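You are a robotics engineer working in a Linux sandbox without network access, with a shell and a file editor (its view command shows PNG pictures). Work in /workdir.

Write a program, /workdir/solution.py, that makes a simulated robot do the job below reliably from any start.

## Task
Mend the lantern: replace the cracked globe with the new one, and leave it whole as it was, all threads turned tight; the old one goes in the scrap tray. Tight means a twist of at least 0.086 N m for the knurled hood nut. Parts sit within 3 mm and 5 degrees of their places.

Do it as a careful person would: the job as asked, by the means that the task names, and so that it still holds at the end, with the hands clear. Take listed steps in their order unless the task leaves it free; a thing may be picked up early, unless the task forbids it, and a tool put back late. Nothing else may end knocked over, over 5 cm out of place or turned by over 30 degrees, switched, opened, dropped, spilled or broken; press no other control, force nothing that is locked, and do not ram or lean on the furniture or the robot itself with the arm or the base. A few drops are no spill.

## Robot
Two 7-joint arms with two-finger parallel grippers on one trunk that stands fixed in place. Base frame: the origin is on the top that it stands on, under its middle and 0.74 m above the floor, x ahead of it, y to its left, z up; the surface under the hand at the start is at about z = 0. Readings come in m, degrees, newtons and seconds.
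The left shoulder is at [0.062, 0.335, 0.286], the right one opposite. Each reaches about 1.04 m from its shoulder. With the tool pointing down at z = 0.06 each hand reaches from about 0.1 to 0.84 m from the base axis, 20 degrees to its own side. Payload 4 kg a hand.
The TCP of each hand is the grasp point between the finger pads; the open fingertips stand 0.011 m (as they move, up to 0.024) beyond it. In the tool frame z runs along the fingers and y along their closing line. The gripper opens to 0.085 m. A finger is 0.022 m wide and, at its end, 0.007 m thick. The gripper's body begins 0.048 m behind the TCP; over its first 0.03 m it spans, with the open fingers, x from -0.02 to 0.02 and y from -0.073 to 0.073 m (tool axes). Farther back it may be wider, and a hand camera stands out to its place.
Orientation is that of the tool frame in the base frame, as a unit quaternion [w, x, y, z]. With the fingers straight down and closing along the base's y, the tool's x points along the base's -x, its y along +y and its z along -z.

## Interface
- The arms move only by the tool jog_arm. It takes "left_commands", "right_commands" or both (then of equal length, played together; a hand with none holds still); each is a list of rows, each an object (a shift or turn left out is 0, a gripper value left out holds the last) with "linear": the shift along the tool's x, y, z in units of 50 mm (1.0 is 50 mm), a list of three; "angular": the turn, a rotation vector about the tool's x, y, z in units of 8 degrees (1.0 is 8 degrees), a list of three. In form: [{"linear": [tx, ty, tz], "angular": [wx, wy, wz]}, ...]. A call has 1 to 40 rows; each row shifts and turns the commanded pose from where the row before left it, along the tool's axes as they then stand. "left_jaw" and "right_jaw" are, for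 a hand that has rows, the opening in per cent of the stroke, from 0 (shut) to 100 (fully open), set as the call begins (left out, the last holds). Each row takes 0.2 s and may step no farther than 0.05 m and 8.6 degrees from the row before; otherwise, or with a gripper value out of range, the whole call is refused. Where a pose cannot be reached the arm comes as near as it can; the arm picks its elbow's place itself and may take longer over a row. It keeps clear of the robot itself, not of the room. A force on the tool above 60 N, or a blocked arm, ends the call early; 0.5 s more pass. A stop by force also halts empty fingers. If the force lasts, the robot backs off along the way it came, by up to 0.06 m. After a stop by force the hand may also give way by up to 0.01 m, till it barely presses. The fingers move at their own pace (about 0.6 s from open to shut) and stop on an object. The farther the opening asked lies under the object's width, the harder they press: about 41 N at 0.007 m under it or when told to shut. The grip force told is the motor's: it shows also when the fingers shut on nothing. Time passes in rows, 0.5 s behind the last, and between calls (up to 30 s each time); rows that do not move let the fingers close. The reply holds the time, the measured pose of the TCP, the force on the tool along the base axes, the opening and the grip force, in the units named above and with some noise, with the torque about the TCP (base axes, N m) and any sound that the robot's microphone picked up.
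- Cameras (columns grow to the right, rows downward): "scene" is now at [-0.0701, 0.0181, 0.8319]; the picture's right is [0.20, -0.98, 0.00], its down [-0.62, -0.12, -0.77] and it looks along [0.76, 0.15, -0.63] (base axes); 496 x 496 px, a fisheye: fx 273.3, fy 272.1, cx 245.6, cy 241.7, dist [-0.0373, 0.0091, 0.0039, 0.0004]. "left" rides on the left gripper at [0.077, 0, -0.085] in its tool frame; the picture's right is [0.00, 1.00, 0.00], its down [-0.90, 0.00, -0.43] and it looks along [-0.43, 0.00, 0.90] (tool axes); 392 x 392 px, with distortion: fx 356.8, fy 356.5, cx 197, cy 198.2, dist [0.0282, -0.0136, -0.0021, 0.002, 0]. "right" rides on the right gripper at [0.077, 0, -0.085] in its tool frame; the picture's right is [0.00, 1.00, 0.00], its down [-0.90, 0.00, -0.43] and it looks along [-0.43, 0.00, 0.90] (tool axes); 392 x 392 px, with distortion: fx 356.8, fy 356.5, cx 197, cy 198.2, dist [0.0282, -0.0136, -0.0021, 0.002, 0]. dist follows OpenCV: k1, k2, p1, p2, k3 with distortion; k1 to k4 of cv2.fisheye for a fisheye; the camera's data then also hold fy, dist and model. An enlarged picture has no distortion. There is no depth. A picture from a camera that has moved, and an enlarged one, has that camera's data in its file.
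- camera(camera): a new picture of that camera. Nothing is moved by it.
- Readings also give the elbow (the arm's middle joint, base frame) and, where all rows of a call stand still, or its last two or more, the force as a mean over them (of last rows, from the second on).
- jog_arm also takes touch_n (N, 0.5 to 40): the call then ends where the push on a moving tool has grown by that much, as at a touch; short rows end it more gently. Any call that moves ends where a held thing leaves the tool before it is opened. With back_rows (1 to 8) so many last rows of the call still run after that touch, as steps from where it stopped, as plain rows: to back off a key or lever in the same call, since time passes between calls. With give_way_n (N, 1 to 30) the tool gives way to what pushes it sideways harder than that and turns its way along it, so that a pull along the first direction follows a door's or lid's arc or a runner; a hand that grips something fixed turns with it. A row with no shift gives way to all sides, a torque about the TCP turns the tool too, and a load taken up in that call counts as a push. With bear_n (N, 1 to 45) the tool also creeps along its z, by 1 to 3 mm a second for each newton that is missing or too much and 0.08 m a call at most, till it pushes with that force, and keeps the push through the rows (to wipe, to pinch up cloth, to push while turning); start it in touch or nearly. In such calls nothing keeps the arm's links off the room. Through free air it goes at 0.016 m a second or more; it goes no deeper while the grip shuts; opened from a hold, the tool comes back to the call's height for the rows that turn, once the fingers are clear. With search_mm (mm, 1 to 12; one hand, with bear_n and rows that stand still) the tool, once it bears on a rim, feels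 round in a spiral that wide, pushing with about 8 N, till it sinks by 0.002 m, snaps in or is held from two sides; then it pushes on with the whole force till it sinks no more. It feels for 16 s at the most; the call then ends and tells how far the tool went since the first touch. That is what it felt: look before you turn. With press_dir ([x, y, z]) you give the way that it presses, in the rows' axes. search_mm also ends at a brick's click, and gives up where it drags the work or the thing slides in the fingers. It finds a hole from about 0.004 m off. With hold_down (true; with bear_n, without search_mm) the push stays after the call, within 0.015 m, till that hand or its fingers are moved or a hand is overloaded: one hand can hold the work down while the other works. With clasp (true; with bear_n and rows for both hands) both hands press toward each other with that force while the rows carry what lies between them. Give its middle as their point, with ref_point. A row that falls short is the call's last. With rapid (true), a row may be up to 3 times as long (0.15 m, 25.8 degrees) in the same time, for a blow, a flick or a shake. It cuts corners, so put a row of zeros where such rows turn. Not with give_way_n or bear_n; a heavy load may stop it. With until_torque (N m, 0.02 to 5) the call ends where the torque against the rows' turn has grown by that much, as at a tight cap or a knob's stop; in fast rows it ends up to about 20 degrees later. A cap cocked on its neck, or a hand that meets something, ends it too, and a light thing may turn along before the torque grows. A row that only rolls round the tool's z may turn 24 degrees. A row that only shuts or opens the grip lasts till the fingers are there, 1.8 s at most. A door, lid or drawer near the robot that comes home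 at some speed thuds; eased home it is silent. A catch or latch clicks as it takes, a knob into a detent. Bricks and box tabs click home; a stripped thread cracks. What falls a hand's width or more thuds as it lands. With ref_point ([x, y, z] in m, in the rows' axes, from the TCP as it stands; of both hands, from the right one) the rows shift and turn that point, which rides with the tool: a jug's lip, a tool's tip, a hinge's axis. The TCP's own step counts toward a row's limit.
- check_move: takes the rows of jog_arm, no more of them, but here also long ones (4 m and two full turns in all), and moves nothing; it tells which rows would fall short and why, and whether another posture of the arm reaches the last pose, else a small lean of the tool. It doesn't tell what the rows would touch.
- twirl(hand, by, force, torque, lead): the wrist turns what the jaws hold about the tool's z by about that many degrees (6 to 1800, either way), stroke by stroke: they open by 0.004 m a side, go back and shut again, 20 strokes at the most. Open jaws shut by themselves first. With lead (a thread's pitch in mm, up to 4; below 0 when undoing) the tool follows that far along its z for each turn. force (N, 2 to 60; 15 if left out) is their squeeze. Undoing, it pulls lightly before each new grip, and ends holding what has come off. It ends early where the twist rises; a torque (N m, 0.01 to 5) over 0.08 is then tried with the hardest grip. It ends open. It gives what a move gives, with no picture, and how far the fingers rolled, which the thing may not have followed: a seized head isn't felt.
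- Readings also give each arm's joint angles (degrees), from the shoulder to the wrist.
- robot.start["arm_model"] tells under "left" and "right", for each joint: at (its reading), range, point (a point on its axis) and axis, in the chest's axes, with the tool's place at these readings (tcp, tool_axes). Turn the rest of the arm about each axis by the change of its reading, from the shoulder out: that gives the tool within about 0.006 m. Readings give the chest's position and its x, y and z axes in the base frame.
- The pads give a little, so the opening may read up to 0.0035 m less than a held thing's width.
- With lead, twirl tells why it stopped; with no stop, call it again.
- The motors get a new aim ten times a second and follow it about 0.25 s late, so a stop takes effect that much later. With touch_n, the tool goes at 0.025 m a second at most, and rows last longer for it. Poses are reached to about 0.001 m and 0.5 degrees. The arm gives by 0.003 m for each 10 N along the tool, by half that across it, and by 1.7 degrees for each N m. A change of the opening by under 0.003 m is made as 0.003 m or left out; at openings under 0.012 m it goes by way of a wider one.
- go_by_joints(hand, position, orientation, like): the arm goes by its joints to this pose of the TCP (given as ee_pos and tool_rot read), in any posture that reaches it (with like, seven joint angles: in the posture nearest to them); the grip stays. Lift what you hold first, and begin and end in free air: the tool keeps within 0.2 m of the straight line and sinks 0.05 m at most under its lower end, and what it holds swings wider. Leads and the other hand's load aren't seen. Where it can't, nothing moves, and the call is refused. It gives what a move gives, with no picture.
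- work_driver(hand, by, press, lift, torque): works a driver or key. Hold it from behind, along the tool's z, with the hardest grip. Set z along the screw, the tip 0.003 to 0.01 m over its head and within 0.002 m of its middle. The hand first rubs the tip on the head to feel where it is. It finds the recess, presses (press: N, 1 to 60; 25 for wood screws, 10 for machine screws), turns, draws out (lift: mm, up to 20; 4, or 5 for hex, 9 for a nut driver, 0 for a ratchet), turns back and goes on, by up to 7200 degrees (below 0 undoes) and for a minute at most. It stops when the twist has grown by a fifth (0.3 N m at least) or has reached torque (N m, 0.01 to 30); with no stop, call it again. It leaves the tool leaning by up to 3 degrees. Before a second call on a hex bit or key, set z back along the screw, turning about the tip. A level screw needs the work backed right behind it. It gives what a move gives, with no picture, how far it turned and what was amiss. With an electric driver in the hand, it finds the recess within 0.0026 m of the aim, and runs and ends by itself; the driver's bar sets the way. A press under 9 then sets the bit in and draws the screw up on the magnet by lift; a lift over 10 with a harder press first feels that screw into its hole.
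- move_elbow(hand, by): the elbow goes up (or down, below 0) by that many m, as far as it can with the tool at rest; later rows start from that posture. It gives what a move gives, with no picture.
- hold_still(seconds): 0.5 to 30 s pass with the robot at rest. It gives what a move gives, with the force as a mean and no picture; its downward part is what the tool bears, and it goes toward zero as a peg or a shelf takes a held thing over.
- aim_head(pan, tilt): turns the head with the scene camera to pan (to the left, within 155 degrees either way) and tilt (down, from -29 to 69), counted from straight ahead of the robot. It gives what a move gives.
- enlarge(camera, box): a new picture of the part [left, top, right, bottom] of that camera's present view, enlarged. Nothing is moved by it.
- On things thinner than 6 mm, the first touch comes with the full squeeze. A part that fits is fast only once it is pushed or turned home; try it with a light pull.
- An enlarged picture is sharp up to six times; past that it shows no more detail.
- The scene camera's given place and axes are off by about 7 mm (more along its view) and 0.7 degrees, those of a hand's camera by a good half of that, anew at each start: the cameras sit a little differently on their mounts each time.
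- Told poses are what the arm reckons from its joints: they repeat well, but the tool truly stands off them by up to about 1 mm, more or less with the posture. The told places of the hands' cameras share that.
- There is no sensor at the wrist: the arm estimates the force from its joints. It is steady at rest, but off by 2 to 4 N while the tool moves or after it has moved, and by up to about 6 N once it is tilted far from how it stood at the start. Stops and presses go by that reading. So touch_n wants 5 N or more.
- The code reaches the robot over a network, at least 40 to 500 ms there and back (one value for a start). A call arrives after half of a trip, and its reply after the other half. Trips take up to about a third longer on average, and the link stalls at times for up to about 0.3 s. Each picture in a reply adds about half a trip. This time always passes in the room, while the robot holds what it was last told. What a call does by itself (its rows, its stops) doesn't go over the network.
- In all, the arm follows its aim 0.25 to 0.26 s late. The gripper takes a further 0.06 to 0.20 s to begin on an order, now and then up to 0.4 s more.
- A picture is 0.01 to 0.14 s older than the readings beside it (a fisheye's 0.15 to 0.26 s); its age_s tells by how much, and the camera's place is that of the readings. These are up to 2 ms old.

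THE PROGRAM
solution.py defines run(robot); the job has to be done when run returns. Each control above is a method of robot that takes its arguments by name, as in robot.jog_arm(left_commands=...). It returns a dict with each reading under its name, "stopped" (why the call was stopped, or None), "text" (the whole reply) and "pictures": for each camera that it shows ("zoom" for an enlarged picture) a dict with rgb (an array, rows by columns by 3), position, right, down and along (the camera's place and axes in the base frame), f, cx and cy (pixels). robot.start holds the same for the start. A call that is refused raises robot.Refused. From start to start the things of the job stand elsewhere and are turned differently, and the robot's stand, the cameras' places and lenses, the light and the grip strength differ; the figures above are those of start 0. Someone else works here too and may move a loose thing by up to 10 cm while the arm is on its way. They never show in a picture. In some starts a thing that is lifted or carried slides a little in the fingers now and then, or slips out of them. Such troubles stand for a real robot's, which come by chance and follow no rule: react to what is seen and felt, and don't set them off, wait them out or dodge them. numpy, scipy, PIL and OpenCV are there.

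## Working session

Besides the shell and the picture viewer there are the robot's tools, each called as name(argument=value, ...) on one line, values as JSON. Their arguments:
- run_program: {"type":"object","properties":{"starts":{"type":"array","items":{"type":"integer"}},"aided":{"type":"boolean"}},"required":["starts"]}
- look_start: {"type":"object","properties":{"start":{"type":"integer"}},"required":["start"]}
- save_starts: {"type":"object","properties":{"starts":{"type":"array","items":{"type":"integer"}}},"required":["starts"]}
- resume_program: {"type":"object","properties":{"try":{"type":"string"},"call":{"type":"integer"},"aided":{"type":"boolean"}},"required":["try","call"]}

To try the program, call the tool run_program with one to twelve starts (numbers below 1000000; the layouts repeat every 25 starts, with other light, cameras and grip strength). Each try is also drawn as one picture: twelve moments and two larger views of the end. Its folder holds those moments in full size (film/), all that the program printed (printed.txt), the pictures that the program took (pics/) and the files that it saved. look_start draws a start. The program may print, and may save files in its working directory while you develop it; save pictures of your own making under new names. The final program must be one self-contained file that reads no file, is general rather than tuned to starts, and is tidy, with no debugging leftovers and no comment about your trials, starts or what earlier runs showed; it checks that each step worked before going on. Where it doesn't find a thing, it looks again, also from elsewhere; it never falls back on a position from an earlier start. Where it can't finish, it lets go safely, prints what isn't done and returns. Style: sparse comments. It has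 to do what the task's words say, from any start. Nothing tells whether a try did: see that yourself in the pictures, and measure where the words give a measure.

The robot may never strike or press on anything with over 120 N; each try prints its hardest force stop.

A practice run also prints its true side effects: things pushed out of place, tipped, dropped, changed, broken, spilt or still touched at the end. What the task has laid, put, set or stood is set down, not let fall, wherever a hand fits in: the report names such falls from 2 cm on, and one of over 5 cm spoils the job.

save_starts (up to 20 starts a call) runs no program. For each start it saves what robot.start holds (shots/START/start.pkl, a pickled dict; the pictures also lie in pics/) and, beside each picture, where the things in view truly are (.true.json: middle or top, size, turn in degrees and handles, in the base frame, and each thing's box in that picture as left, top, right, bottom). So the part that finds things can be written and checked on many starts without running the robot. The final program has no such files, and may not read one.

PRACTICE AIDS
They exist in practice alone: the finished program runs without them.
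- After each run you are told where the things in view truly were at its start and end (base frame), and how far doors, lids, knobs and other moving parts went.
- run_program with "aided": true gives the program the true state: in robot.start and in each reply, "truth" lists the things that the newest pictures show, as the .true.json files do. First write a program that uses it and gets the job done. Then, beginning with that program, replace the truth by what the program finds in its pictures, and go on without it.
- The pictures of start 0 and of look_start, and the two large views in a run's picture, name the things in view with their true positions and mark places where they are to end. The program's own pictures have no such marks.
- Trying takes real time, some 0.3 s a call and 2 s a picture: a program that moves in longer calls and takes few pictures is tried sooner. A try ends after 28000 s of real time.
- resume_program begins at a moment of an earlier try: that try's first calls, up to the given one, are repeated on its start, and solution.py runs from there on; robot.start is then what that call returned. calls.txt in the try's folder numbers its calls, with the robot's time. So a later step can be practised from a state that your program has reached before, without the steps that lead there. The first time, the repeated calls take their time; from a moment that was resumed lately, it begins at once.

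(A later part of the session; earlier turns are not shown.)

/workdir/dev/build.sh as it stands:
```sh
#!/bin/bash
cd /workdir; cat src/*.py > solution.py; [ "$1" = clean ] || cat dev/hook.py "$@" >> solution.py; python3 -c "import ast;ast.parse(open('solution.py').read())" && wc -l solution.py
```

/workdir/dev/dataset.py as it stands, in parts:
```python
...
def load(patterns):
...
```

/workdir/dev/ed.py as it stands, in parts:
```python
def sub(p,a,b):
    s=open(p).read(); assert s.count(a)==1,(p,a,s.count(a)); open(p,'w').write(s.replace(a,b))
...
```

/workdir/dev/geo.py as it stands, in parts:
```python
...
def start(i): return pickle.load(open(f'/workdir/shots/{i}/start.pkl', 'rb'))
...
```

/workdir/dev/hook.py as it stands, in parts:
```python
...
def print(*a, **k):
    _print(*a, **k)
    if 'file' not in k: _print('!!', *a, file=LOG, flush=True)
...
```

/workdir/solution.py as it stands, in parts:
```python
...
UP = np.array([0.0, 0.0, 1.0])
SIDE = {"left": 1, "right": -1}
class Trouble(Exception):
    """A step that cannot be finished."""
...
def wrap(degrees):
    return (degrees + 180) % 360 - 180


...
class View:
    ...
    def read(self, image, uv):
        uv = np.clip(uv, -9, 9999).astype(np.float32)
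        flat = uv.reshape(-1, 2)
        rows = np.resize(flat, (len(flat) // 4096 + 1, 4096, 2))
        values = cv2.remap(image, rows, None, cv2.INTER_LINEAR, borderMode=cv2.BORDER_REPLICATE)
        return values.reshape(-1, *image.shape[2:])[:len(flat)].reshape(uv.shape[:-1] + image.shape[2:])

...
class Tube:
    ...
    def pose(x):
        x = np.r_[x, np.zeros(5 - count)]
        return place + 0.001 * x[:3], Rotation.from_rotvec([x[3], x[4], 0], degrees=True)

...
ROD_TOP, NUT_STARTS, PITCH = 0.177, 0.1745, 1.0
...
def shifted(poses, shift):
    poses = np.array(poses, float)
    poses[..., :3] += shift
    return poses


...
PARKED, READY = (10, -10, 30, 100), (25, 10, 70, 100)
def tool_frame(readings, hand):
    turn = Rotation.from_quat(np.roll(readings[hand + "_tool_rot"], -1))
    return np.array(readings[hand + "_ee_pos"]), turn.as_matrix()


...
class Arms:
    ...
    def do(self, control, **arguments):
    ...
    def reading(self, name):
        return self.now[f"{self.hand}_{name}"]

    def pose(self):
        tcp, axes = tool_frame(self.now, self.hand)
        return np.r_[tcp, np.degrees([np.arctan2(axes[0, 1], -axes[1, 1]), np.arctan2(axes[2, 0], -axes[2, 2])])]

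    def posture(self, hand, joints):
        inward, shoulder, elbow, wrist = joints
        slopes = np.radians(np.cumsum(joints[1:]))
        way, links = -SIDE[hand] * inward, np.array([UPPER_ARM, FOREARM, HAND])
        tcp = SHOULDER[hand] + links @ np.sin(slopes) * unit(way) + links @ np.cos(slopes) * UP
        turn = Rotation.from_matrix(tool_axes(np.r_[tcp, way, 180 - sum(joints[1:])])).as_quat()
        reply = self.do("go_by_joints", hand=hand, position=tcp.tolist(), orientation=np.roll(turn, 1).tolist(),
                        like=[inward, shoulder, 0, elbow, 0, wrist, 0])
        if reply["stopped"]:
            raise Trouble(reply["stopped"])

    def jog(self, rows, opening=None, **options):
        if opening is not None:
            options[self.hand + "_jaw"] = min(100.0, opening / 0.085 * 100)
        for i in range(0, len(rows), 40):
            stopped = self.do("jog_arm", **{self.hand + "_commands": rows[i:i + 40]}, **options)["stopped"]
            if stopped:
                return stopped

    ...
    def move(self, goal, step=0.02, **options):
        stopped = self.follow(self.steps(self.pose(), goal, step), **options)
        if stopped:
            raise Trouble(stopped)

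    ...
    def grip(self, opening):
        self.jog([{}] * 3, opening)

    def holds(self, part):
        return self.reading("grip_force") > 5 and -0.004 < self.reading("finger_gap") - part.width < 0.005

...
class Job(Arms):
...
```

View /workdir/runs/037_start1270/film.png

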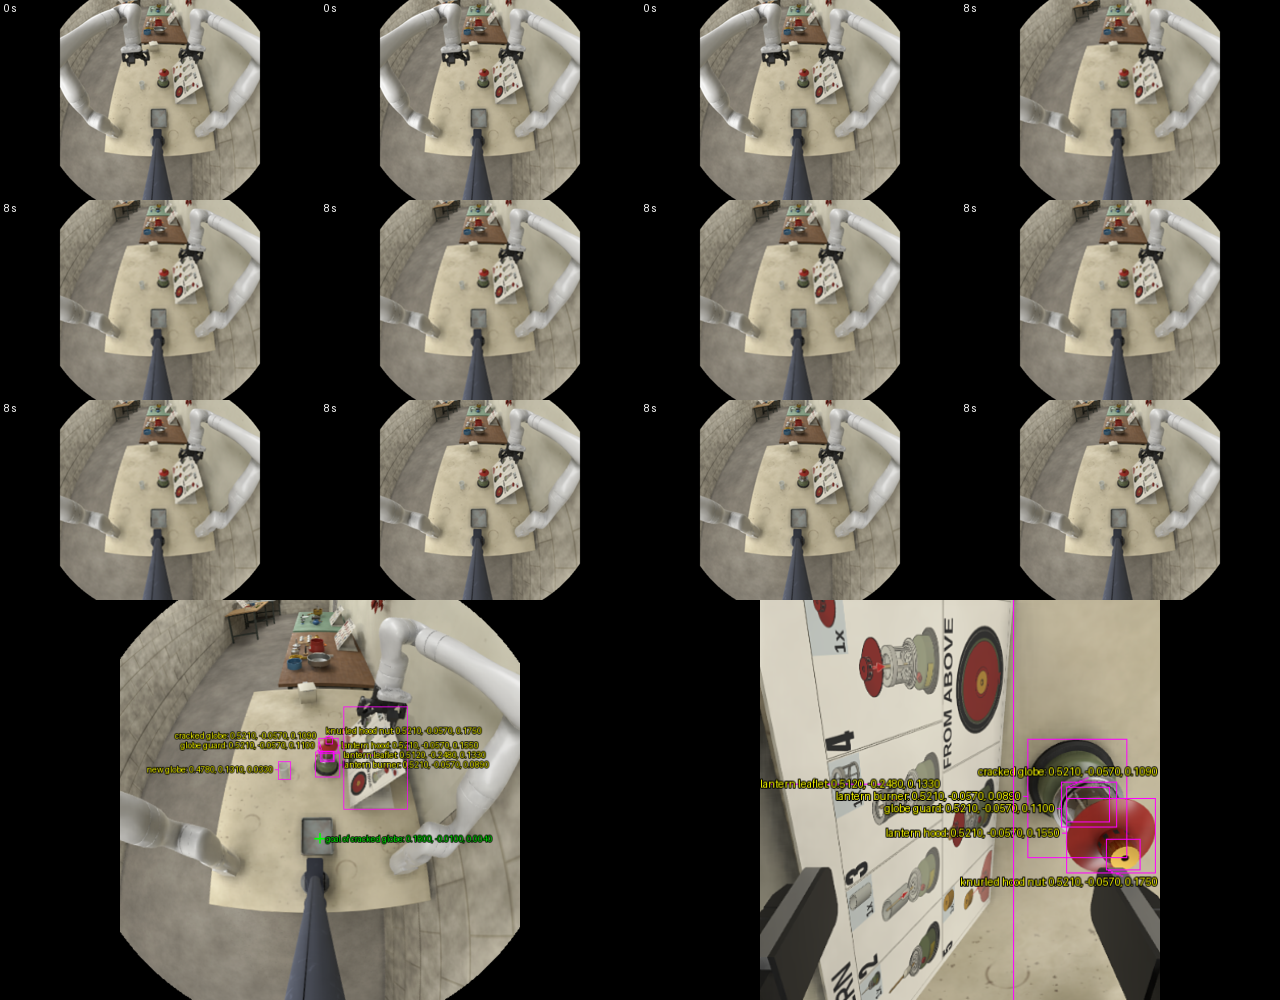

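View /workdir/runs/037_start1108/film.png

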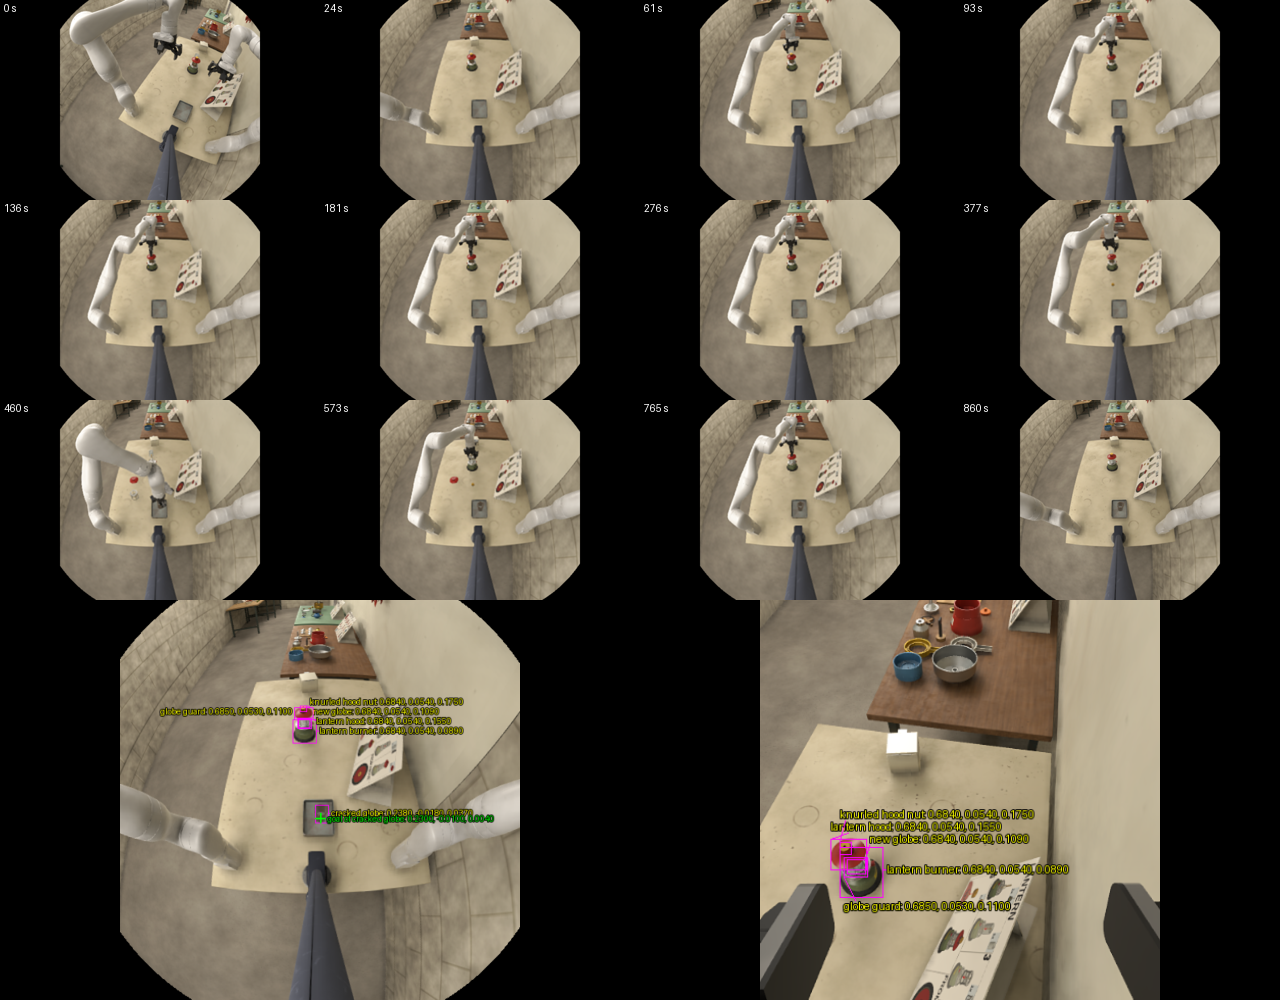

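View /workdir/runs/037_start1216/film.png

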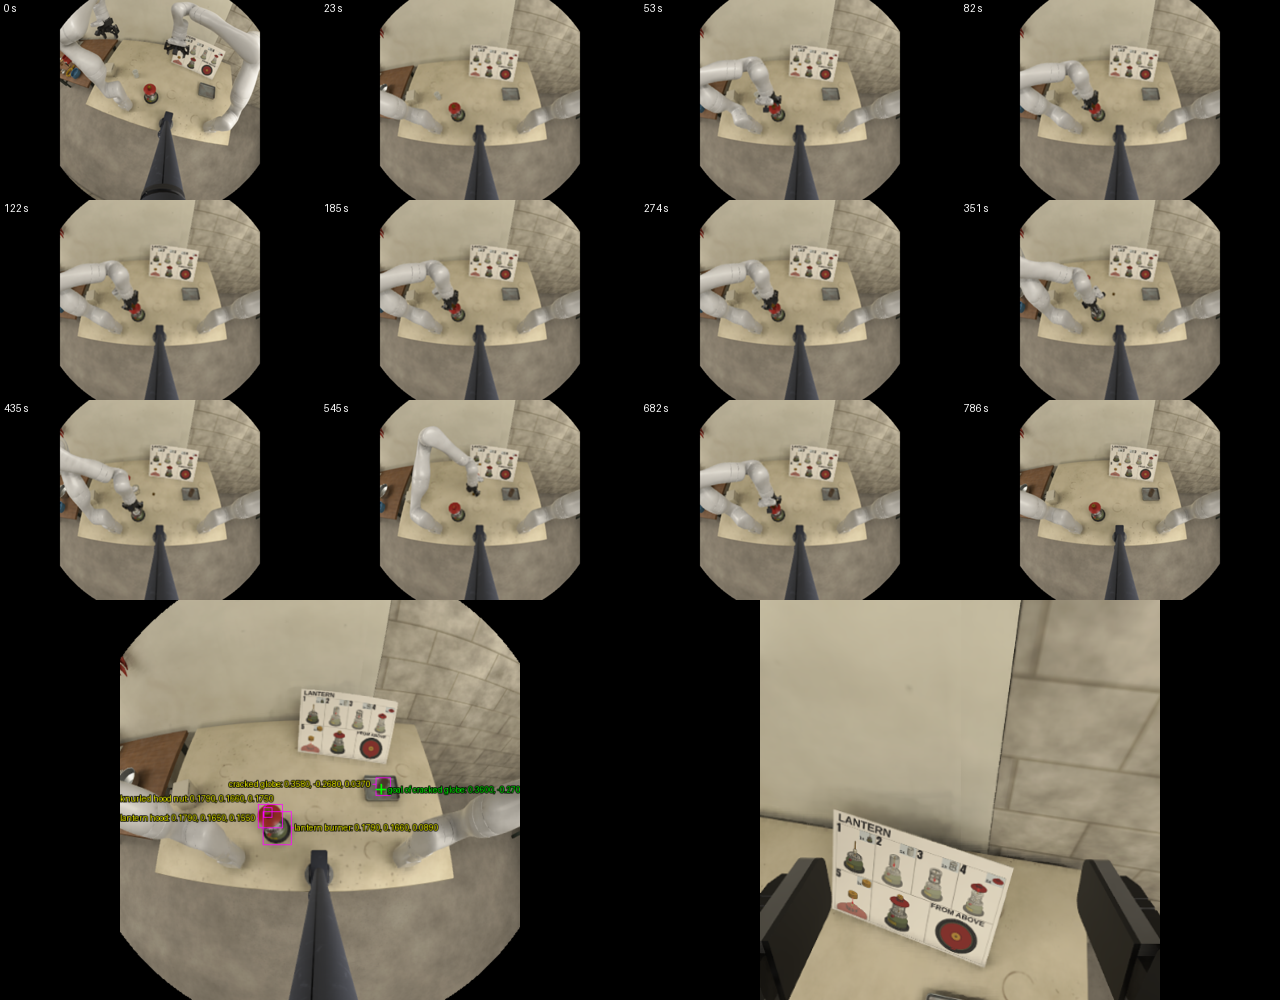

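save_starts(starts=[1270])

```text
shots/1270: start.pkl, pics/000_scene.true.json, pics/000_right.true.json, pics/000_left.true.json
```

```bash
cd /workdir && python3 - <<'E'
import pickle,glob,numpy as np
rows=[]
for p in sorted(glob.glob('shots/*/start.pkl'),key=lambda p:int(p.split('/')[1])):
    s=pickle.load(open(p,'rb')); n=int(p.split('/')[1])
    rows.append((n,s))
print(len(rows))
for n,s in rows:
    if n%25==20 or min(s['left_ee_pos'][2],s['right_ee_pos'][2])<0.33:
        for h in ('left','right'):
            print(n,h,s[h+'_ee_pos'],s[h+'_tool_rot'],s[h+'_joint angles'],s[h+'_elbow'])
E
ls dev; grep -l "refused" runs/*/printed.txt | tail -20
```

```text
26
11 left [0.3865, 0.4938, 0.3853] [0.001, 0.0, 1.0, 0.0] [1.6, 7.0, 33.3, 85.6, -3.9, 88.5, -148.4] [0.1151, 0.3351, 0.7032]
11 right [0.3764, 0.0014, 0.3152] [0.0, 0.0, 1.0, 0.001] [46.0, 20.6, -0.1, 79.4, -0.1, 79.9, 133.8] [0.1668, -0.227, 0.6801]
18 left [0.3238, 0.4358, 0.432] [-0.002, -0.002, 1.0, -0.001] [-25.9, -3.6, -3.4, 87.0, -0.2, 96.7, -157.7] [0.0338, 0.323, 0.706]
18 right [0.3758, 0.0123, 0.3151] [0.0, 0.0, 1.0, 0.0] [46.9, 21.7, -0.3, 77.9, 0.1, 80.4, 132.8] [0.1698, -0.2198, 0.6772]
20 left [0.3565, 0.1205, 0.4107] [0.0, 0.0, 1.0, 0.0] [33.3, 6.8, -2.0, 80.2, 0.2, 93.0, 144.7] [0.1041, 0.3073, 0.704]
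20 right [0.4141, -0.2, 0.3425] [0.0, 0.0, 1.0, 0.0] [-13.2, 12.8, -41.8, 88.8, 8.6, 81.6, 150.9] [0.146, -0.357, 0.6969]
23 left [0.4482, 0.1034, 0.3148] [0.0, 0.0, 1.0, 0.0] [10.8, 22.1, -28.9, 80.4, 10.6, 80.2, 140.2] [0.214, 0.3071, 0.6769]
23 right [0.3127, -0.2081, 0.4043] [-0.001, 0.003, 1.0, 0.001] [83.0, -9.4, 48.1, 94.2, 6.9, 92.1, 144.6] [0.06, -0.394, 0.702]
1270 left [0.3598, 0.1095, 0.392] [0.0, 0.0, 1.0, 0.0] [17.4, 9.1, -22.7, 81.7, 3.5, 89.9, 140.1] [0.1229, 0.316, 0.7021]
1270 right [0.4138, -0.2, 0.3672] [0.0, 0.0, 1.0, 0.0] [-17.7, 13.5, -48.4, 84.8, 10.0, 86.2, 149.5] [0.1471, -0.3659, 0.696]
base.py
build.sh
bundle.py
collect.py
cover.py
ctx.sh
dataset.py
ed.py
elbows.py
fake.py
final_candidate_1.py
fl.sh
fmt.sh
geo.py
held.pkl
hook.py
keep
lg.sh
lib.py
mk_lying.py
mont.py
replan.py
shots013.pkl
show.py
show2.py
slips.py
t_cal.py
t_clutter.py
t_conf.py
t_far.py
t_globe.py
t_hand.py
t_lying.py
t_lying2.py
t_map.py
t_mast.py
t_models.py
t_near.py
t_nut.py
t_old.py
t_prof.py
t_room.py
t_sooty.py
t_sooty2.py
t_sooty3.py
t_table.py
t_tube.py
t_unscrew.py
v1.py
v2.py
v3.py
x_drop.py
x_hand.py
x_jam.py
x_jam1.py
x_jam2.py
x_lay.py
x_lay1.py
x_lay2.py
x_tight.py
runs/007_start0/printed.txt
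runs/027_start425/printed.txt
runs/037_start1270/printed.txt
```

```bash
cd /workdir && cat runs/027_start425/printed.txt | cut -c1-300; cat dev/ed.py; cat dev/x_jam2.py | head -60; ls runs/037_start1108/pics | sed -n 1,80p | tr '\n' ' '; cat dev/mont.py
```

```text
giving up: go_by_joints was refused: it found no way there; nothing moved
not done: the nut is not in its place at the lantern
not done: the hood is not in its place at the lantern
not done: the guard is not in its place at the lantern
not done: the cracked globe is not in its place at the tray
not done: the new globe is not in its place at the lantern
not done: the nut has not been turned tight
def sub(p,a,b):
    s=open(p).read(); assert s.count(a)==1,(p,a,s.count(a)); open(p,'w').write(s.replace(a,b))
def between(p,a,b,new):
    s=open(p).read(); i=s.index(a); j=s.index(b,i); open(p,'w').write(s[:i]+new+s[j:])
G,P,S,R,PA,RO,A,J=['/workdir/src/'+n+'.py' for n in '10_geometry 20_pictures 30_survey 35_rings 37_parts 40_room 50_arms 60_job'.split()]
def EXPERIMENT(j,nut,low,high,peek,twirl,back):
    low-=60
    for _ in range(5):
        j.grip(nut.shut); peek('gripped')
        j.roll_to(low); peek('forward')
        if twirl(-240): return
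        back(low+60)
000_left.json 000_left.png 000_right.json 000_right.png 000_scene.json 000_scene.png 006_scene.json 006_scene.png 007_zoom.json 007_zoom.png 008_zoom.json 008_zoom.png 009_zoom.json 009_zoom.png 010_zoom.json 010_zoom.png 011_zoom.json 011_zoom.png 013_zoom.json 013_zoom.png 014_zoom.json 014_zoom.png 015_zoom.json 015_zoom.png 016_zoom.json 016_zoom.png 020_zoom.json 020_zoom.png 022_zoom.json 022_zoom.png 025_zoom.json 025_zoom.png 028_zoom.json 028_zoom.png 031_left.json 031_left.png 032_zoom.json 032_zoom.png 033_zoom.json 033_zoom.png 036_zoom.json 036_zoom.png 037_zoom.json 037_zoom.png 039_zoom.json 039_zoom.png 051_zoom.json 051_zoom.png 057_zoom.json 057_zoom.png 064_zoom.json 064_zoom.png 068_zoom.json 068_zoom.png 074_zoom.json 074_zoom.png 080_zoom.json 080_zoom.png 085_zoom.json 085_zoom.png 094_zoom.json 094_zoom.png 100_zoom.json 100_zoom.png 107_zoom.json 107_zoom.png 116_zoom.json 116_zoom.png 123_zoom.json 123_zoom.png 130_zoom.json 130_zoom.png 135_zoom.json 135_zoom.png 138_zoom.json 138_zoom.png 139_zoom.json 139_zoom.png 143_zoom.json 143_zoom.png import sys
from PIL import Image, ImageDraw
def mont(files, out, cols=3, size=None):
    ims=[Image.open(f).convert('RGB') for f in files]
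    if size: ims=[im.resize((size,int(size*im.height/im.width)),Image.LANCZOS) for im in ims]
    w=max(i.width for i in ims); h=max(i.height for i in ims)
    rows=(len(ims)+cols-1)//cols
    W=Image.new('RGB',(w*cols,h*rows))
    for j,im in enumerate(ims):
        ImageDraw.Draw(im).text((3,3),files[j].split('/')[-1],fill=(255,0,255))
        W.paste(im,((j%cols)*w,(j//cols)*h))
    W.save(out)
if __name__=='__main__':
    mont(sys.argv[4:],sys.argv[1],int(sys.argv[2]),int(sys.argv[3]) or None)
```

```bash
cd /workdir && cat > dev/x_park.py <<'E'


def run(robot):
    job = Job(robot)
    def attempt(label, fn):
        try:
            fn(); print(label, 'ok', job.now['right_joint angles']); return True
        except Trouble as t:
            print(label, 'FAIL', t); return False
    attempt('left', lambda: job.posture('left', PARKED))
    if attempt('right', lambda: job.posture('right', PARKED)): return
    if attempt('right again', lambda: job.posture('right', PARKED)): return
    job.hand = 'right'
    for i in range(5):
        attempt('up', lambda: job.move(shifted(job.pose(), 0.02 * UP)))
        if attempt('right after up', lambda: job.posture('right', PARKED)): return
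    attempt('ready', lambda: job.posture('right', READY))
    attempt('right after ready', lambda: job.posture('right', PARKED))
E
cat src/*.py dev/x_park.py > solution.py
```

```text
(no output)
```

run_program(starts=[1270], aided=true)

```text
start 1270: the program ran to its end; ended at 16 s after 3 calls; force stops 0; side effects: none; picture: runs/039_start1270/film.png
truly, at the start (base frame, m): lantern burner middle [0.521, -0.057, 0.089], turned 166.0 degrees; new globe middle [0.478, 0.131, 0.033], turned 167.0 degrees; globe guard middle [0.521, -0.057, 0.11], turned 166.0 degrees; lantern hood middle [0.521, -0.057, 0.155], turned 166.0 degrees; knurled hood nut middle [0.521, -0.057, 0.175], turned 166.0 degrees; cracked globe middle [0.521, -0.057, 0.109], turned 166.0 degrees; scrap tray top [0.18, -0.01, 0.004], turned -180.0 degrees; lantern leaflet middle [0.512, -0.248, 0.133], turned 179.0 degrees; scrap tray middle [0.18, -0.01, 0.013], turned -180.0 degrees
truly, at the end (base frame, m): lantern burner middle [0.521, -0.057, 0.089], turned 166.0 degrees; new globe middle [0.478, 0.131, 0.033], turned 167.0 degrees; globe guard middle [0.521, -0.057, 0.11], turned 166.0 degrees; lantern hood middle [0.521, -0.057, 0.155], turned 166.0 degrees; knurled hood nut middle [0.521, -0.057, 0.175], turned 166.0 degrees; cracked globe middle [0.521, -0.057, 0.109], turned 166.0 degrees; scrap tray top [0.18, -0.01, 0.004], turned -180.0 degrees
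left ok [-17.7, 13.5, -48.4, 84.8, 10.0, 86.2, 149.5]
right FAIL go_by_joints was refused: it found no way there; nothing moved
right again ok [8.2, -9.7, 1.9, 29.4, -3.0, 100.5, 1.7]
```

```bash
cd /workdir && python3 dev/mont.py pics/m.png 5 300 $(ls runs/037_start1108/pics/*_zoom.png | awk -F/ '{n=substr($NF,1,3)+0; if(n>=36 && n<=139) print}') ; cat dev/x_jam.py; cat dev/x_jam1.py
```

```text
class Wrap:
    def __init__(s, robot):
        s.r=robot; pics={h: robot.camera(camera=h)['pictures'][h] for h in SIDE}
        s.start={**robot.hold_still(seconds=0.5),'pictures':pics}
    def __getattr__(s,n): return getattr(s.r,n)
def _run(robot):
    j=Job(Wrap(robot)); j.hand=j.fitter='right'; j.mounts['right']=np.array([-0.9148,-0.9876,-2.8354,0.1762,-0.1812,-0.1317]); j.burner.place=np.array([0.6811,-0.1229,0]); nut=j.nut
    low=j.pose()[3]; high=low+250
    def peek(tag):
        t={x['name']:x for x in j.do('camera',camera=j.hand)['truth'] if 'yaw' in x and 'centre' in x}
        b,k=t.get('lantern burner'),t['knurled hood nut']
        log('   ##',tag,'burner',b and b['yaw'],b and b['centre'],'nut',k['yaw'],k['centre'],k['tilt'],k.get('foot_top_z'),'rel',b and wrap(k['yaw']-b['yaw']))
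    def twirl(by,**o):
        r=j.do("twirl",hand=j.hand,by=by,**{'force':20,'lead':np.sign(by)*PITCH,**o}); log(r['text'][:700] if 0 else [l for l in r['text'].split('\n') if not l.startswith(('left','right','chest','head'))]); peek('twirl %s %s'%(by,o)); return j.holds(nut)
    def back(turn=low):
        j.roll_to(turn); f=j.see(NUT,at(j.pose(),0.173),0.005,'xyz'); j.settle(make_poses(at(f,f[2]+0.028),turn,0))
    peek('start')
    EXPERIMENT(j,nut,low,high,peek,twirl,back)
def EXPERIMENT(j,nut,low,high,peek,twirl,back):
    if twirl(-60): return
    back()
    j.grip(nut.shut); peek('gripped')
    for _ in range(2):
        j.wrench(-4,8); peek('wrenched')
    j.grip(0.04); peek('open'); back()
    if twirl(-60): return
    back(low+100)
    j.grip(nut.shut); j.wrench(4,15); peek('forward'); j.grip(0.04); back()
    if twirl(-200): return
```

View /workdir/pics/m.png

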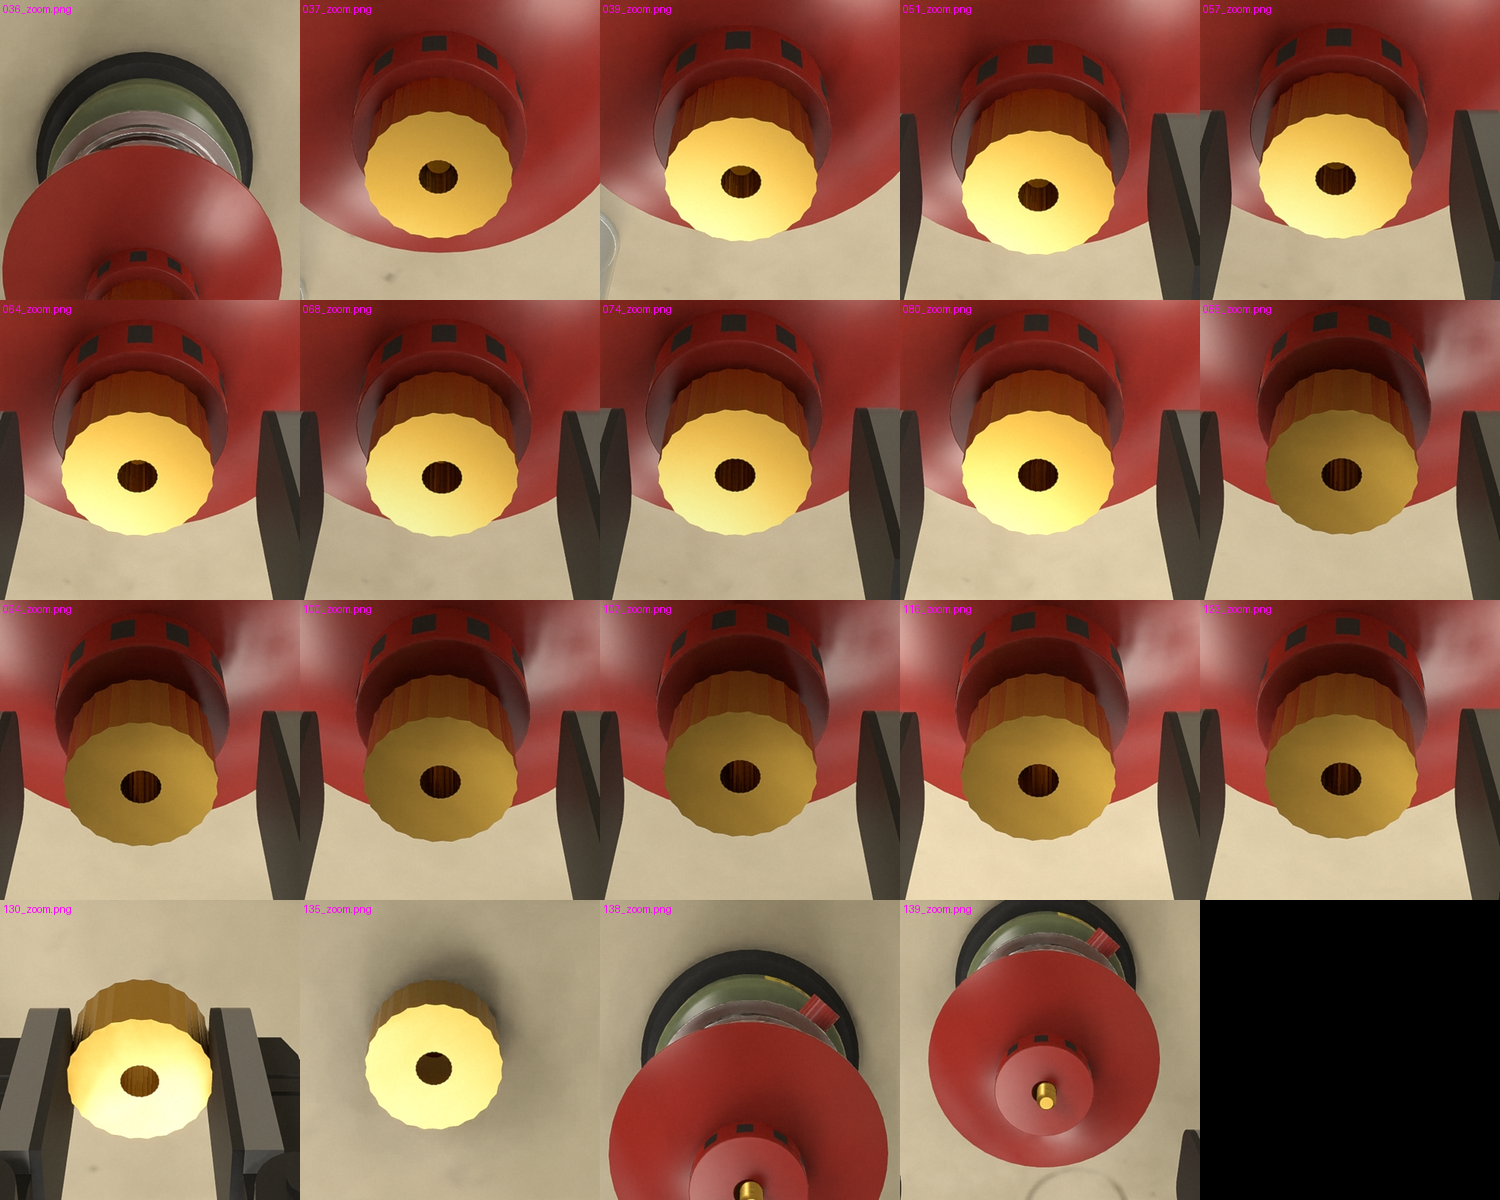

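```bash
cd /workdir && cat > dev/x_end.py <<'E'


class Wrap:
    def __init__(s, robot):
        s.r=robot; pics={h: robot.camera(camera=h)['pictures'][h] for h in SIDE}
        s.start={**robot.hold_still(seconds=0.5),'pictures':pics}
    def __getattr__(s,n): return getattr(s.r,n)
def run(robot):
    j=Job(Wrap(robot)); j.hand=j.fitter=HANDNAME; nut=j.nut
    def peek(tag):
        t={x['name']:x for x in j.do('camera',camera=j.hand)['truth'] if 'yaw' in x and 'centre' in x}
        b,k=t.get('lantern burner'),t['knurled hood nut']
        print('##',tag,'t',j.now['time'],'pose',np.round(j.pose(),4).tolist(),'F',j.reading('ft_force'),'T',j.reading('ft_torque'),'gap',j.reading('finger_gap'),'| burner',b and b['yaw'],b and b['centre'],'nut',k['yaw'],k['centre'],k.get('tilt'),k.get('foot_top_z'),'rel',b and wrap(k['yaw']-b['yaw']))
    def twirl(by,**o):
        r=j.do("twirl",hand=j.hand,by=by,**{'force':20,'lead':np.sign(by)*PITCH,**o}); print([l for l in r['text'].split('\n') if not l.startswith(('left','right','chest','head'))]); peek('twirl %s %s'%(by,o)); return j.holds(nut)
    peek('start')
    EXPERIMENT(j,nut,peek,twirl)
E
cat > dev/x_end1.py <<'E'
HANDNAME='left'
def EXPERIMENT(j,nut,peek,twirl):
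    print(j.reading('joint angles'))
    twirl(-240)
E
cat src/*.py dev/x_end.py dev/x_end1.py > solution.py; grep -h "twirl" runs/036_start657/log.txt | cut -c1-420 | head -14
```

```text
79.6 twirl 0 ((hand, left), (by, -240.0), (force, 20), (lead, -1.0)) [0.5576, -0.0002, 0.1978] [81.1, -0.0] F [-1.3, 0.3, -1.3] Tz -0.14 g 0.0407 0.0 j [45, 45, 25, 61, -18, 77, -104] el 0.05 ['fingers rolled: -240.0', 'strokes: 2']
100.4 twirl 0 ((hand, left), (by, -240.0), (force, 20), (lead, -1.0)) [0.5573, -0.0004, 0.1984] [81.0, 0.2] F [-0.3, 0.8, -0.3] Tz -0.14 g 0.0403 0.0 j [44, 45, 23, 61, -17, 77, -104] el 0.05 ['fingers rolled: -240.0', 'strokes: 2']
121.3 twirl 0 ((hand, left), (by, -240.0), (force, 20), (lead, -1.0)) [0.5576, 0.0, 0.1996] [81.1, -0.0] F [0.3, 1.9, -1.6] Tz -0.1 g 0.0382 0.0 j [43, 45, 22, 61, -16, 77, -105] el 0.05 ['fingers rolled: -240.0', 'strokes: 2']
143.2 twirl 0 ((hand, left), (by, -240.0), (force, 20), (lead, -1.0)) [0.5577, 0.0004, 0.2003] [80.8, -0.0] F [-2.3, 0.9, -1.3] Tz -0.02 g 0.0407 0.1 j [43, 45, 21, 61, -15, 77, -105] el 0.05 ['fingers rolled: -240.0', 'strokes: 2']
166.7 twirl 0 ((hand, left), (by, -240.0), (force, 20), (lead, -1.0)) [0.5576, -0.0004, 0.2006] [80.8, -0.1] F [-1.1, 0.0, -1.0] Tz -0.12 g 0.0403 0.0 j [43, 45, 21, 61, -15, 77, -105] el 0.05 ['fingers rolled: -240.0', 'strokes: 2']
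187.2 twirl 0 ((hand, left), (by, -240.0), (force, 20), (lead, -1.0)) [0.5574, -0.0004, 0.2014] [81.2, 0.0] F [-0.5, 1.7, -0.1] Tz -0.1 g 0.0382 0.2 j [43, 45, 21, 61, -15, 77, -106] el 0.04 ['fingers rolled: -240.0', 'strokes: 2']
211.2 twirl 0 ((hand, left), (by, -240.0), (force, 20), (lead, -1.0)) [0.5576, 0.001, 0.201] [81.1, 0.2] F [-0.9, 2.4, -1.1] Tz -0.06 g 0.0382 0.2 j [43, 45, 21, 61, -15, 77, -105] el 0.05 ['fingers rolled: -240.0', 'strokes: 2']
236.1 twirl 0 ((hand, left), (by, -240.0), (force, 20), (lead, -1.0)) [0.5577, 0.0006, 0.2016] [80.9, -0.3] F [-1.8, 0.7, -0.3] Tz 0.1 g 0.0382 0.0 j [42, 44, 20, 61, -15, 77, -105] el 0.04 ['fingers rolled: -240.0', 'strokes: 2']
261.9 twirl 0 ((hand, left), (by, -240.0), (force, 20), (lead, -1.0)) [0.5576, -0.0, 0.2021] [80.8, -0.1] F [-2.4, 1.9, -0.6] Tz -0.13 g 0.0382 0.0 j [42, 45, 20, 60, -14, 77, -105] el 0.04 ['fingers rolled: -240.0', 'strokes: 2']
287.0 twirl 0 ((hand, left), (by, -240.0), (force, 20), (lead, -1.0)) [0.5578, 0.0006, 0.2026] [81.1, 0.0] F [-1.0, 1.5, 1.1] Tz 0.14 g 0.0382 0.0 j [43, 44, 20, 61, -14, 77, -106] el 0.04 ['fingers rolled: -240.0', 'strokes: 2']
318.6 twirl 0 ((hand, left), (by, -240.0), (force, 20), (lead, -1.0)) [0.5564, -0.0012, 0.2032] [79.8, -0.4] F [-1.5, 2.1, -1.5] Tz -0.2 g 0.0382 0.1 j [42, 44, 20, 61, -14, 77, -104] el 0.04 ['fingers rolled: -240.0', 'strokes: 3']
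343.7 twirl 0 ((hand, left), (by, -240.0), (force, 20), (lead, -1.0)) [0.5564, 0.0003, 0.2036] [80.9, -0.1] F [-1.4, 1.3, -1.2] Tz 0.0 g 0.0382 0.0 j [42, 44, 20, 61, -14, 77, -106] el 0.04 ['fingers rolled: -240.0', 'strokes: 2']
365.3 twirl 0 ((hand, left), (by, -240.0), (force, 20), (lead, -1.0)) [0.5559, -0.0007, 0.2077] [81.2, -0.2] F [-1.4, -1.6, -3.1] Tz -0.01 g 0.0252 36.4 j [42, 44, 20, 60, -14, 78, -106] el 0.04 ['fingers rolled: -240.0', 'strokes: 2', 'stopped: it has come off its thread and is still held']
666.0 twirl 0 ((hand, left), (by, 240.0), (force, 20), (lead, 1.0), (torque, 0.06)) [0.5555, -0.0007, 0.2018] [-149.1, -0.1] F [-1.4, 1.7, -0.3] Tz -0.29 g 0.0407 0.0 j [20, 48, -32, 60, 24, 79, 101] el 0.08 ['fingers rolled: 240.0', 'strokes: 2']
```

resume_program(try="037_start1108", call=93, aided=true)

```text
start 1108: the program ran to its end; ended at 339 s after 6 calls; force stops 0; side effects: none; picture: runs/040_start1108/film.png
truly, at the start (base frame, m): lantern burner middle [0.683, 0.056, 0.089], turned -172.0 degrees; new globe middle [0.876, 0.07, 0.033], turned 134.0 degrees; globe guard middle [0.683, 0.056, 0.11], turned -172.0 degrees; lantern hood middle [0.683, 0.056, 0.155], turned -172.0 degrees; knurled hood nut middle [0.683, 0.056, 0.175], turned -172.0 degrees; cracked globe middle [0.683, 0.056, 0.109], turned -172.0 degrees; scrap tray top [0.23, -0.01, 0.004], turned -180.0 degrees; lantern leaflet middle [0.504, -0.278, 0.133], turned 164.0 degrees; scrap tray middle [0.23, -0.01, 0.013], turned -180.0 degrees
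truly, at the end (base frame, m): lantern burner middle [0.681, 0.055, 0.089], turned 25.0 degrees; new globe middle [0.876, 0.07, 0.033], turned 134.0 degrees; globe guard middle [0.681, 0.054, 0.11], turned 25.0 degrees; lantern hood middle [0.682, 0.055, 0.155], turned 24.0 degrees; knurled hood nut middle [0.681, 0.055, 0.181], turned 20.0 degrees; cracked globe middle [0.681, 0.055, 0.109], turned 23.0 degrees; scrap tray top [0.23, -0.01, 0.004], turned -180.0 degrees; lantern leaflet middle [0.504, -0.278, 0.133], turned 164.0 degrees; starch caddy lid middle [1.113, 0.041, 0.094], turned to -0.0 degrees (shut 0.0, open 105.0)
truly, parts that move: starch caddy lid turns from 0 (shut) to 105 (open) degrees: -0 at the start, -0 to -0 on the way, -0 at the end
## start t 316.7 pose [0.6834, 0.0564, 0.202, -149.1479, 0.061] F [-0.3, -0.5, -2.1] T [0.44, 0.02, 0.09] gap 0.0263 | burner -175.0 [0.684, 0.056, 0.089] nut 176.0 [0.684, 0.056, 0.181] 0 [0.174, 0.187] rel -9.0
[20.2, 61.3, -16.7, 25.9, 14.5, 93.5, 121.7]
['time: 338.0', 'fingers rolled: -240.0', 'strokes: 3']
## twirl -240 {} t 338.0 pose [0.6811, 0.0565, 0.2023, 89.5951, -0.162] F [0.8, -3.1, 0.7] T [0.46, 0.25, 0.0] gap 0.0403 | burner 25.0 [0.681, 0.055, 0.089] nut 20.0 [0.681, 0.055, 0.181] 0 [0.175, 0.188] rel -5.0
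```

```bash
cd /workdir && python3 - <<'E'
exec(open('dev/ed.py').read())
s=open(A).read()
if 'for left in range(5' not in s:
    sub(A,'''        reply = self.do("go_by_joints", hand=hand, position=tcp.tolist(), orientation=np.roll(turn, 1).tolist(),
                        like=[inward, shoulder, 0, elbow, 0, wrist, 0])
        if reply["stopped"]:
            raise Trouble(reply["stopped"])
''','''        for left in range(5, -1, -1):
            try:
                reply = self.do("go_by_joints", hand=hand, position=tcp.tolist(), orientation=np.roll(turn, 1).tolist(),
                                like=[inward, shoulder, 0, elbow, 0, wrist, 0])
                break
            except Trouble:
                if not left:
                    raise
            here, axes = tool_frame(self.now, hand)
            rise = np.clip(0.48 - here[2], 0, 0.02) * UP
            self.do("jog_arm", **{hand + "_commands": [{"linear": (rise @ axes / 0.05).tolist()}]})
        if reply["stopped"]:
            raise Trouble(reply["stopped"])
''')
E
dev/build.sh clean; awk 'length>120' solution.py; grep -n -A22 "def posture" solution.py
```

```text
1517 solution.py
687:    def posture(self, hand, joints):
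688-        inward, shoulder, elbow, wrist = joints
689-        slopes = np.radians(np.cumsum(joints[1:]))
690-        way, links = -SIDE[hand] * inward, np.array([UPPER_ARM, FOREARM, HAND])
691-        tcp = SHOULDER[hand] + links @ np.sin(slopes) * unit(way) + links @ np.cos(slopes) * UP
692-        turn = Rotation.from_matrix(tool_axes(np.r_[tcp, way, 180 - sum(joints[1:])])).as_quat()
693-        for left in range(5, -1, -1):
694-            try:
695-                reply = self.do("go_by_joints", hand=hand, position=tcp.tolist(), orientation=np.roll(turn, 1).tolist(),
696-                                like=[inward, shoulder, 0, elbow, 0, wrist, 0])
697-                break
698-            except Trouble:
699-                if not left:
700-                    raise
701-            here, axes = tool_frame(self.now, hand)
702-            rise = np.clip(0.48 - here[2], 0, 0.02) * UP
703-            self.do("jog_arm", **{hand + "_commands": [{"linear": (rise @ axes / 0.05).tolist()}]})
704-        if reply["stopped"]:
705-            raise Trouble(reply["stopped"])
706-
707-    def jog(self, rows, opening=None, **options):
708-        if opening is not None:
709-            options[self.hand + "_jaw"] = min(100.0, opening / 0.085 * 100)
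```

run_program(starts=[1270], aided=false)

```text
start 1270: the program ran to its end; ended at 843 s after 363 calls; force stops 0; side effects: none; picture: runs/041_start1270/film.png
truly, at the start (base frame, m): lantern burner middle [0.521, -0.057, 0.089], turned 166.0 degrees; new globe middle [0.478, 0.131, 0.033], turned 167.0 degrees; globe guard middle [0.521, -0.057, 0.11], turned 166.0 degrees; lantern hood middle [0.521, -0.057, 0.155], turned 166.0 degrees; knurled hood nut middle [0.521, -0.057, 0.175], turned 166.0 degrees; cracked globe middle [0.521, -0.057, 0.109], turned 166.0 degrees; scrap tray top [0.18, -0.01, 0.004], turned -180.0 degrees; lantern leaflet middle [0.512, -0.248, 0.133], turned 179.0 degrees; scrap tray middle [0.18, -0.01, 0.013], turned -180.0 degrees
truly, at the end (base frame, m): lantern burner middle [0.522, -0.057, 0.089], turned 162.0 degrees; new globe middle [0.522, -0.058, 0.109], turned 165.0 degrees; globe guard middle [0.523, -0.057, 0.11], turned 109.0 degrees; lantern hood middle [0.522, -0.056, 0.155], turned 164.0 degrees; knurled hood nut middle [0.522, -0.057, 0.175], turned -53.0 degrees; cracked globe middle [0.183, -0.006, 0.037], turned 163.0 degrees
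truly, parts that move: starch caddy lid turns from 0 (shut) to 105 (open) degrees: -0 at the start, -0 to -0 on the way, -0 at the end
trying again: stopped in row 6 (left hand): the held thing left the tool; the commanded pose is now the measured one
trying again: stopped in row 6 (left hand): the held thing left the tool; the commanded pose is now the measured one
trying again: stopped in row 6 (left hand): the held thing left the tool; the commanded pose is now the measured one
trying again: stopped in row 5 (left hand): the held thing left the tool; the commanded pose is now the measured one
```

```bash
cd /workdir && cp solution.py dev/final_candidate_2.py && cat > dev/x_end1.py <<'E'
HANDNAME='left'
def EXPERIMENT(j,nut,peek,twirl):
    j.grip(nut.shut); peek('gripped')
    for i in range(6):
        j.jog([{"angular":[0,0,5/8]}]*2); peek('fwd')
    for i in range(9):
        j.jog([{"angular":[0,0,-5/8]}]*2); peek('back')
E
sed -i "s/print('##',tag,'t',j.now\['time'\],'pose',np.round(j.pose(),4).tolist(),/print('##',tag,'z %.4f turn %.0f'%tuple(j.pose()[2:4]),/; s/'T',j.reading('ft_torque'),/'Tz',j.reading('ft_torque')[2],/; s/,b and b\['centre'\],'nut',k\['yaw'\],k\['centre'\],/,b and b['centre'][2],'nut',k['yaw'],k['centre'][2],/" dev/x_end.py
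cat src/*.py dev/x_end.py dev/x_end1.py > solution.py
```

```text
(no output)
```

resume_program(try="037_start1108", call=91, aided=true)

```text
start 1108: the program ran to its end; ended at 340 s after 36 calls; force stops 0; side effects: gl nut is still touched; picture: runs/042_start1108/film.png
truly, at the start (base frame, m): lantern burner middle [0.683, 0.056, 0.089], turned -172.0 degrees; new globe middle [0.876, 0.07, 0.033], turned 134.0 degrees; globe guard middle [0.683, 0.056, 0.11], turned -172.0 degrees; lantern hood middle [0.683, 0.056, 0.155], turned -172.0 degrees; knurled hood nut middle [0.683, 0.056, 0.175], turned -172.0 degrees; cracked globe middle [0.683, 0.056, 0.109], turned -172.0 degrees; scrap tray top [0.23, -0.01, 0.004], turned -180.0 degrees; lantern leaflet middle [0.504, -0.278, 0.133], turned 164.0 degrees; scrap tray middle [0.23, -0.01, 0.013], turned -180.0 degrees
truly, at the end (base frame, m): lantern burner middle [0.683, 0.057, 0.089], turned -124.0 degrees; new globe middle [0.876, 0.07, 0.033], turned 134.0 degrees; globe guard middle [0.682, 0.057, 0.11], turned -124.0 degrees; lantern hood middle [0.683, 0.056, 0.155], turned -124.0 degrees; knurled hood nut middle [0.683, 0.057, 0.181], turned -128.0 degrees; cracked globe middle [0.683, 0.057, 0.109], turned -123.0 degrees; scrap tray top [0.23, -0.01, 0.004], turned -180.0 degrees; lantern leaflet middle [0.504, -0.278, 0.133], turned 164.0 degrees; starch caddy lid middle [1.113, 0.041, 0.094], turned to -0.0 degrees (shut 0.0, open 105.0)
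truly, parts that move: starch caddy lid turns from 0 (shut) to 105 (open) degrees: -0 at the start, -0 to -0 on the way, -0 at the end
## start z 0.2018 turn -89 F [0.0, -0.7, 0.1] Tz 0.05 gap 0.0403 | burner -175.0 0.089 nut -124.0 0.181 0 [0.174, 0.187] rel 51.0
## gripped z 0.2018 turn -89 F [0.0, -0.8, 0.1] Tz 0.01 gap 0.0266 | burner -175.0 0.089 nut -125.0 0.181 0 [0.174, 0.188] rel 50.0
## fwd z 0.2018 turn -99 F [-0.1, -1.6, -0.8] Tz 0.0 gap 0.0266 | burner -175.0 0.089 nut -134.0 0.181 0 [0.174, 0.188] rel 41.0
## fwd z 0.2018 turn -109 F [0.7, -1.7, 0.2] Tz -0.07 gap 0.0266 | burner -175.0 0.089 nut -144.0 0.181 0 [0.174, 0.188] rel 31.0
## fwd z 0.2018 turn -119 F [1.0, -0.8, -0.3] Tz 0.03 gap 0.0266 | burner -175.0 0.089 nut -154.0 0.181 0 [0.174, 0.188] rel 21.0
## fwd z 0.2019 turn -129 F [-1.2, -0.7, 0.0] Tz 0.01 gap 0.0266 | burner -175.0 0.089 nut -164.0 0.181 0 [0.174, 0.188] rel 11.0
## fwd z 0.2019 turn -139 F [-0.6, -0.7, 0.6] Tz -0.07 gap 0.0266 | burner -175.0 0.089 nut -174.0 0.181 0 [0.174, 0.188] rel 1.0
## fwd z 0.2018 turn -149 F [-0.7, 0.4, -0.5] Tz -0.03 gap 0.0266 | burner -175.0 0.089 nut 175.0 0.181 0 [0.174, 0.187] rel -10.0
## back z 0.2018 turn -140 F [-1.1, -1.5, 0.6] Tz -0.2 gap 0.0266 | burner -171.0 0.089 nut -175.0 0.181 0 [0.175, 0.188] rel -4.0
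## back z 0.2018 turn -129 F [0.1, -0.8, -0.4] Tz -0.1 gap 0.0266 | burner -162.0 0.089 nut -166.0 0.181 0 [0.175, 0.188] rel -4.0
## back z 0.2017 turn -119 F [-1.1, 1.2, -0.2] Tz -0.16 gap 0.0266 | burner -153.0 0.089 nut -157.0 0.181 0 [0.175, 0.188] rel -4.0
## back z 0.2017 turn -110 F [1.2, -2.1, 0.1] Tz -0.3 gap 0.0266 | burner -143.0 0.089 nut -148.0 0.181 0 [0.175, 0.188] rel -5.0
## back z 0.2016 turn -100 F [1.6, -3.6, -0.5] Tz -0.18 gap 0.0266 | burner -143.0 0.089 nut -147.0 0.181 0 [0.174, 0.188] rel -4.0
## back z 0.2017 turn -89 F [0.1, 0.6, -0.4] Tz -0.05 gap 0.0263 | burner -142.0 0.089 nut -146.0 0.181 0 [0.174, 0.188] rel -4.0
## back z 0.2018 turn -79 F [0.5, -1.0, 0.3] Tz -0.29 gap 0.0252 | burner -142.0 0.089 nut -146.0 0.181 0 [0.174, 0.188] rel -4.0
## back z 0.2017 turn -69 F [-0.5, -0.8, -1.5] Tz -0.15 gap 0.0252 | burner -134.0 0.089 nut -138.0 0.181 0 [0.174, 0.188] rel -4.0
## back z 0.2017 turn -59 F [-0.1, -2.3, -0.5] Tz -0.18 gap 0.0252 | burner -124.0 0.089 nut -128.0 0.181 0 [0.175, 0.188] rel -4.0
```

```bash
cd /workdir && cat > dev/x_end1.py <<'E'
HANDNAME='left'
def EXPERIMENT(j,nut,peek,twirl):
    if j.reading('finger_gap')<0.03:
        twirl(-60,torque=0.06)
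        twirl(-60,torque=0.03)
        twirl(-60,torque=0.015)
        twirl(-50,torque=0.03,force=5)
    else:
        if twirl(-6): return
        if twirl(-20): return
        if twirl(-60): return
E
cat src/*.py dev/x_end.py dev/x_end1.py > solution.py
```

```text
(no output)
```

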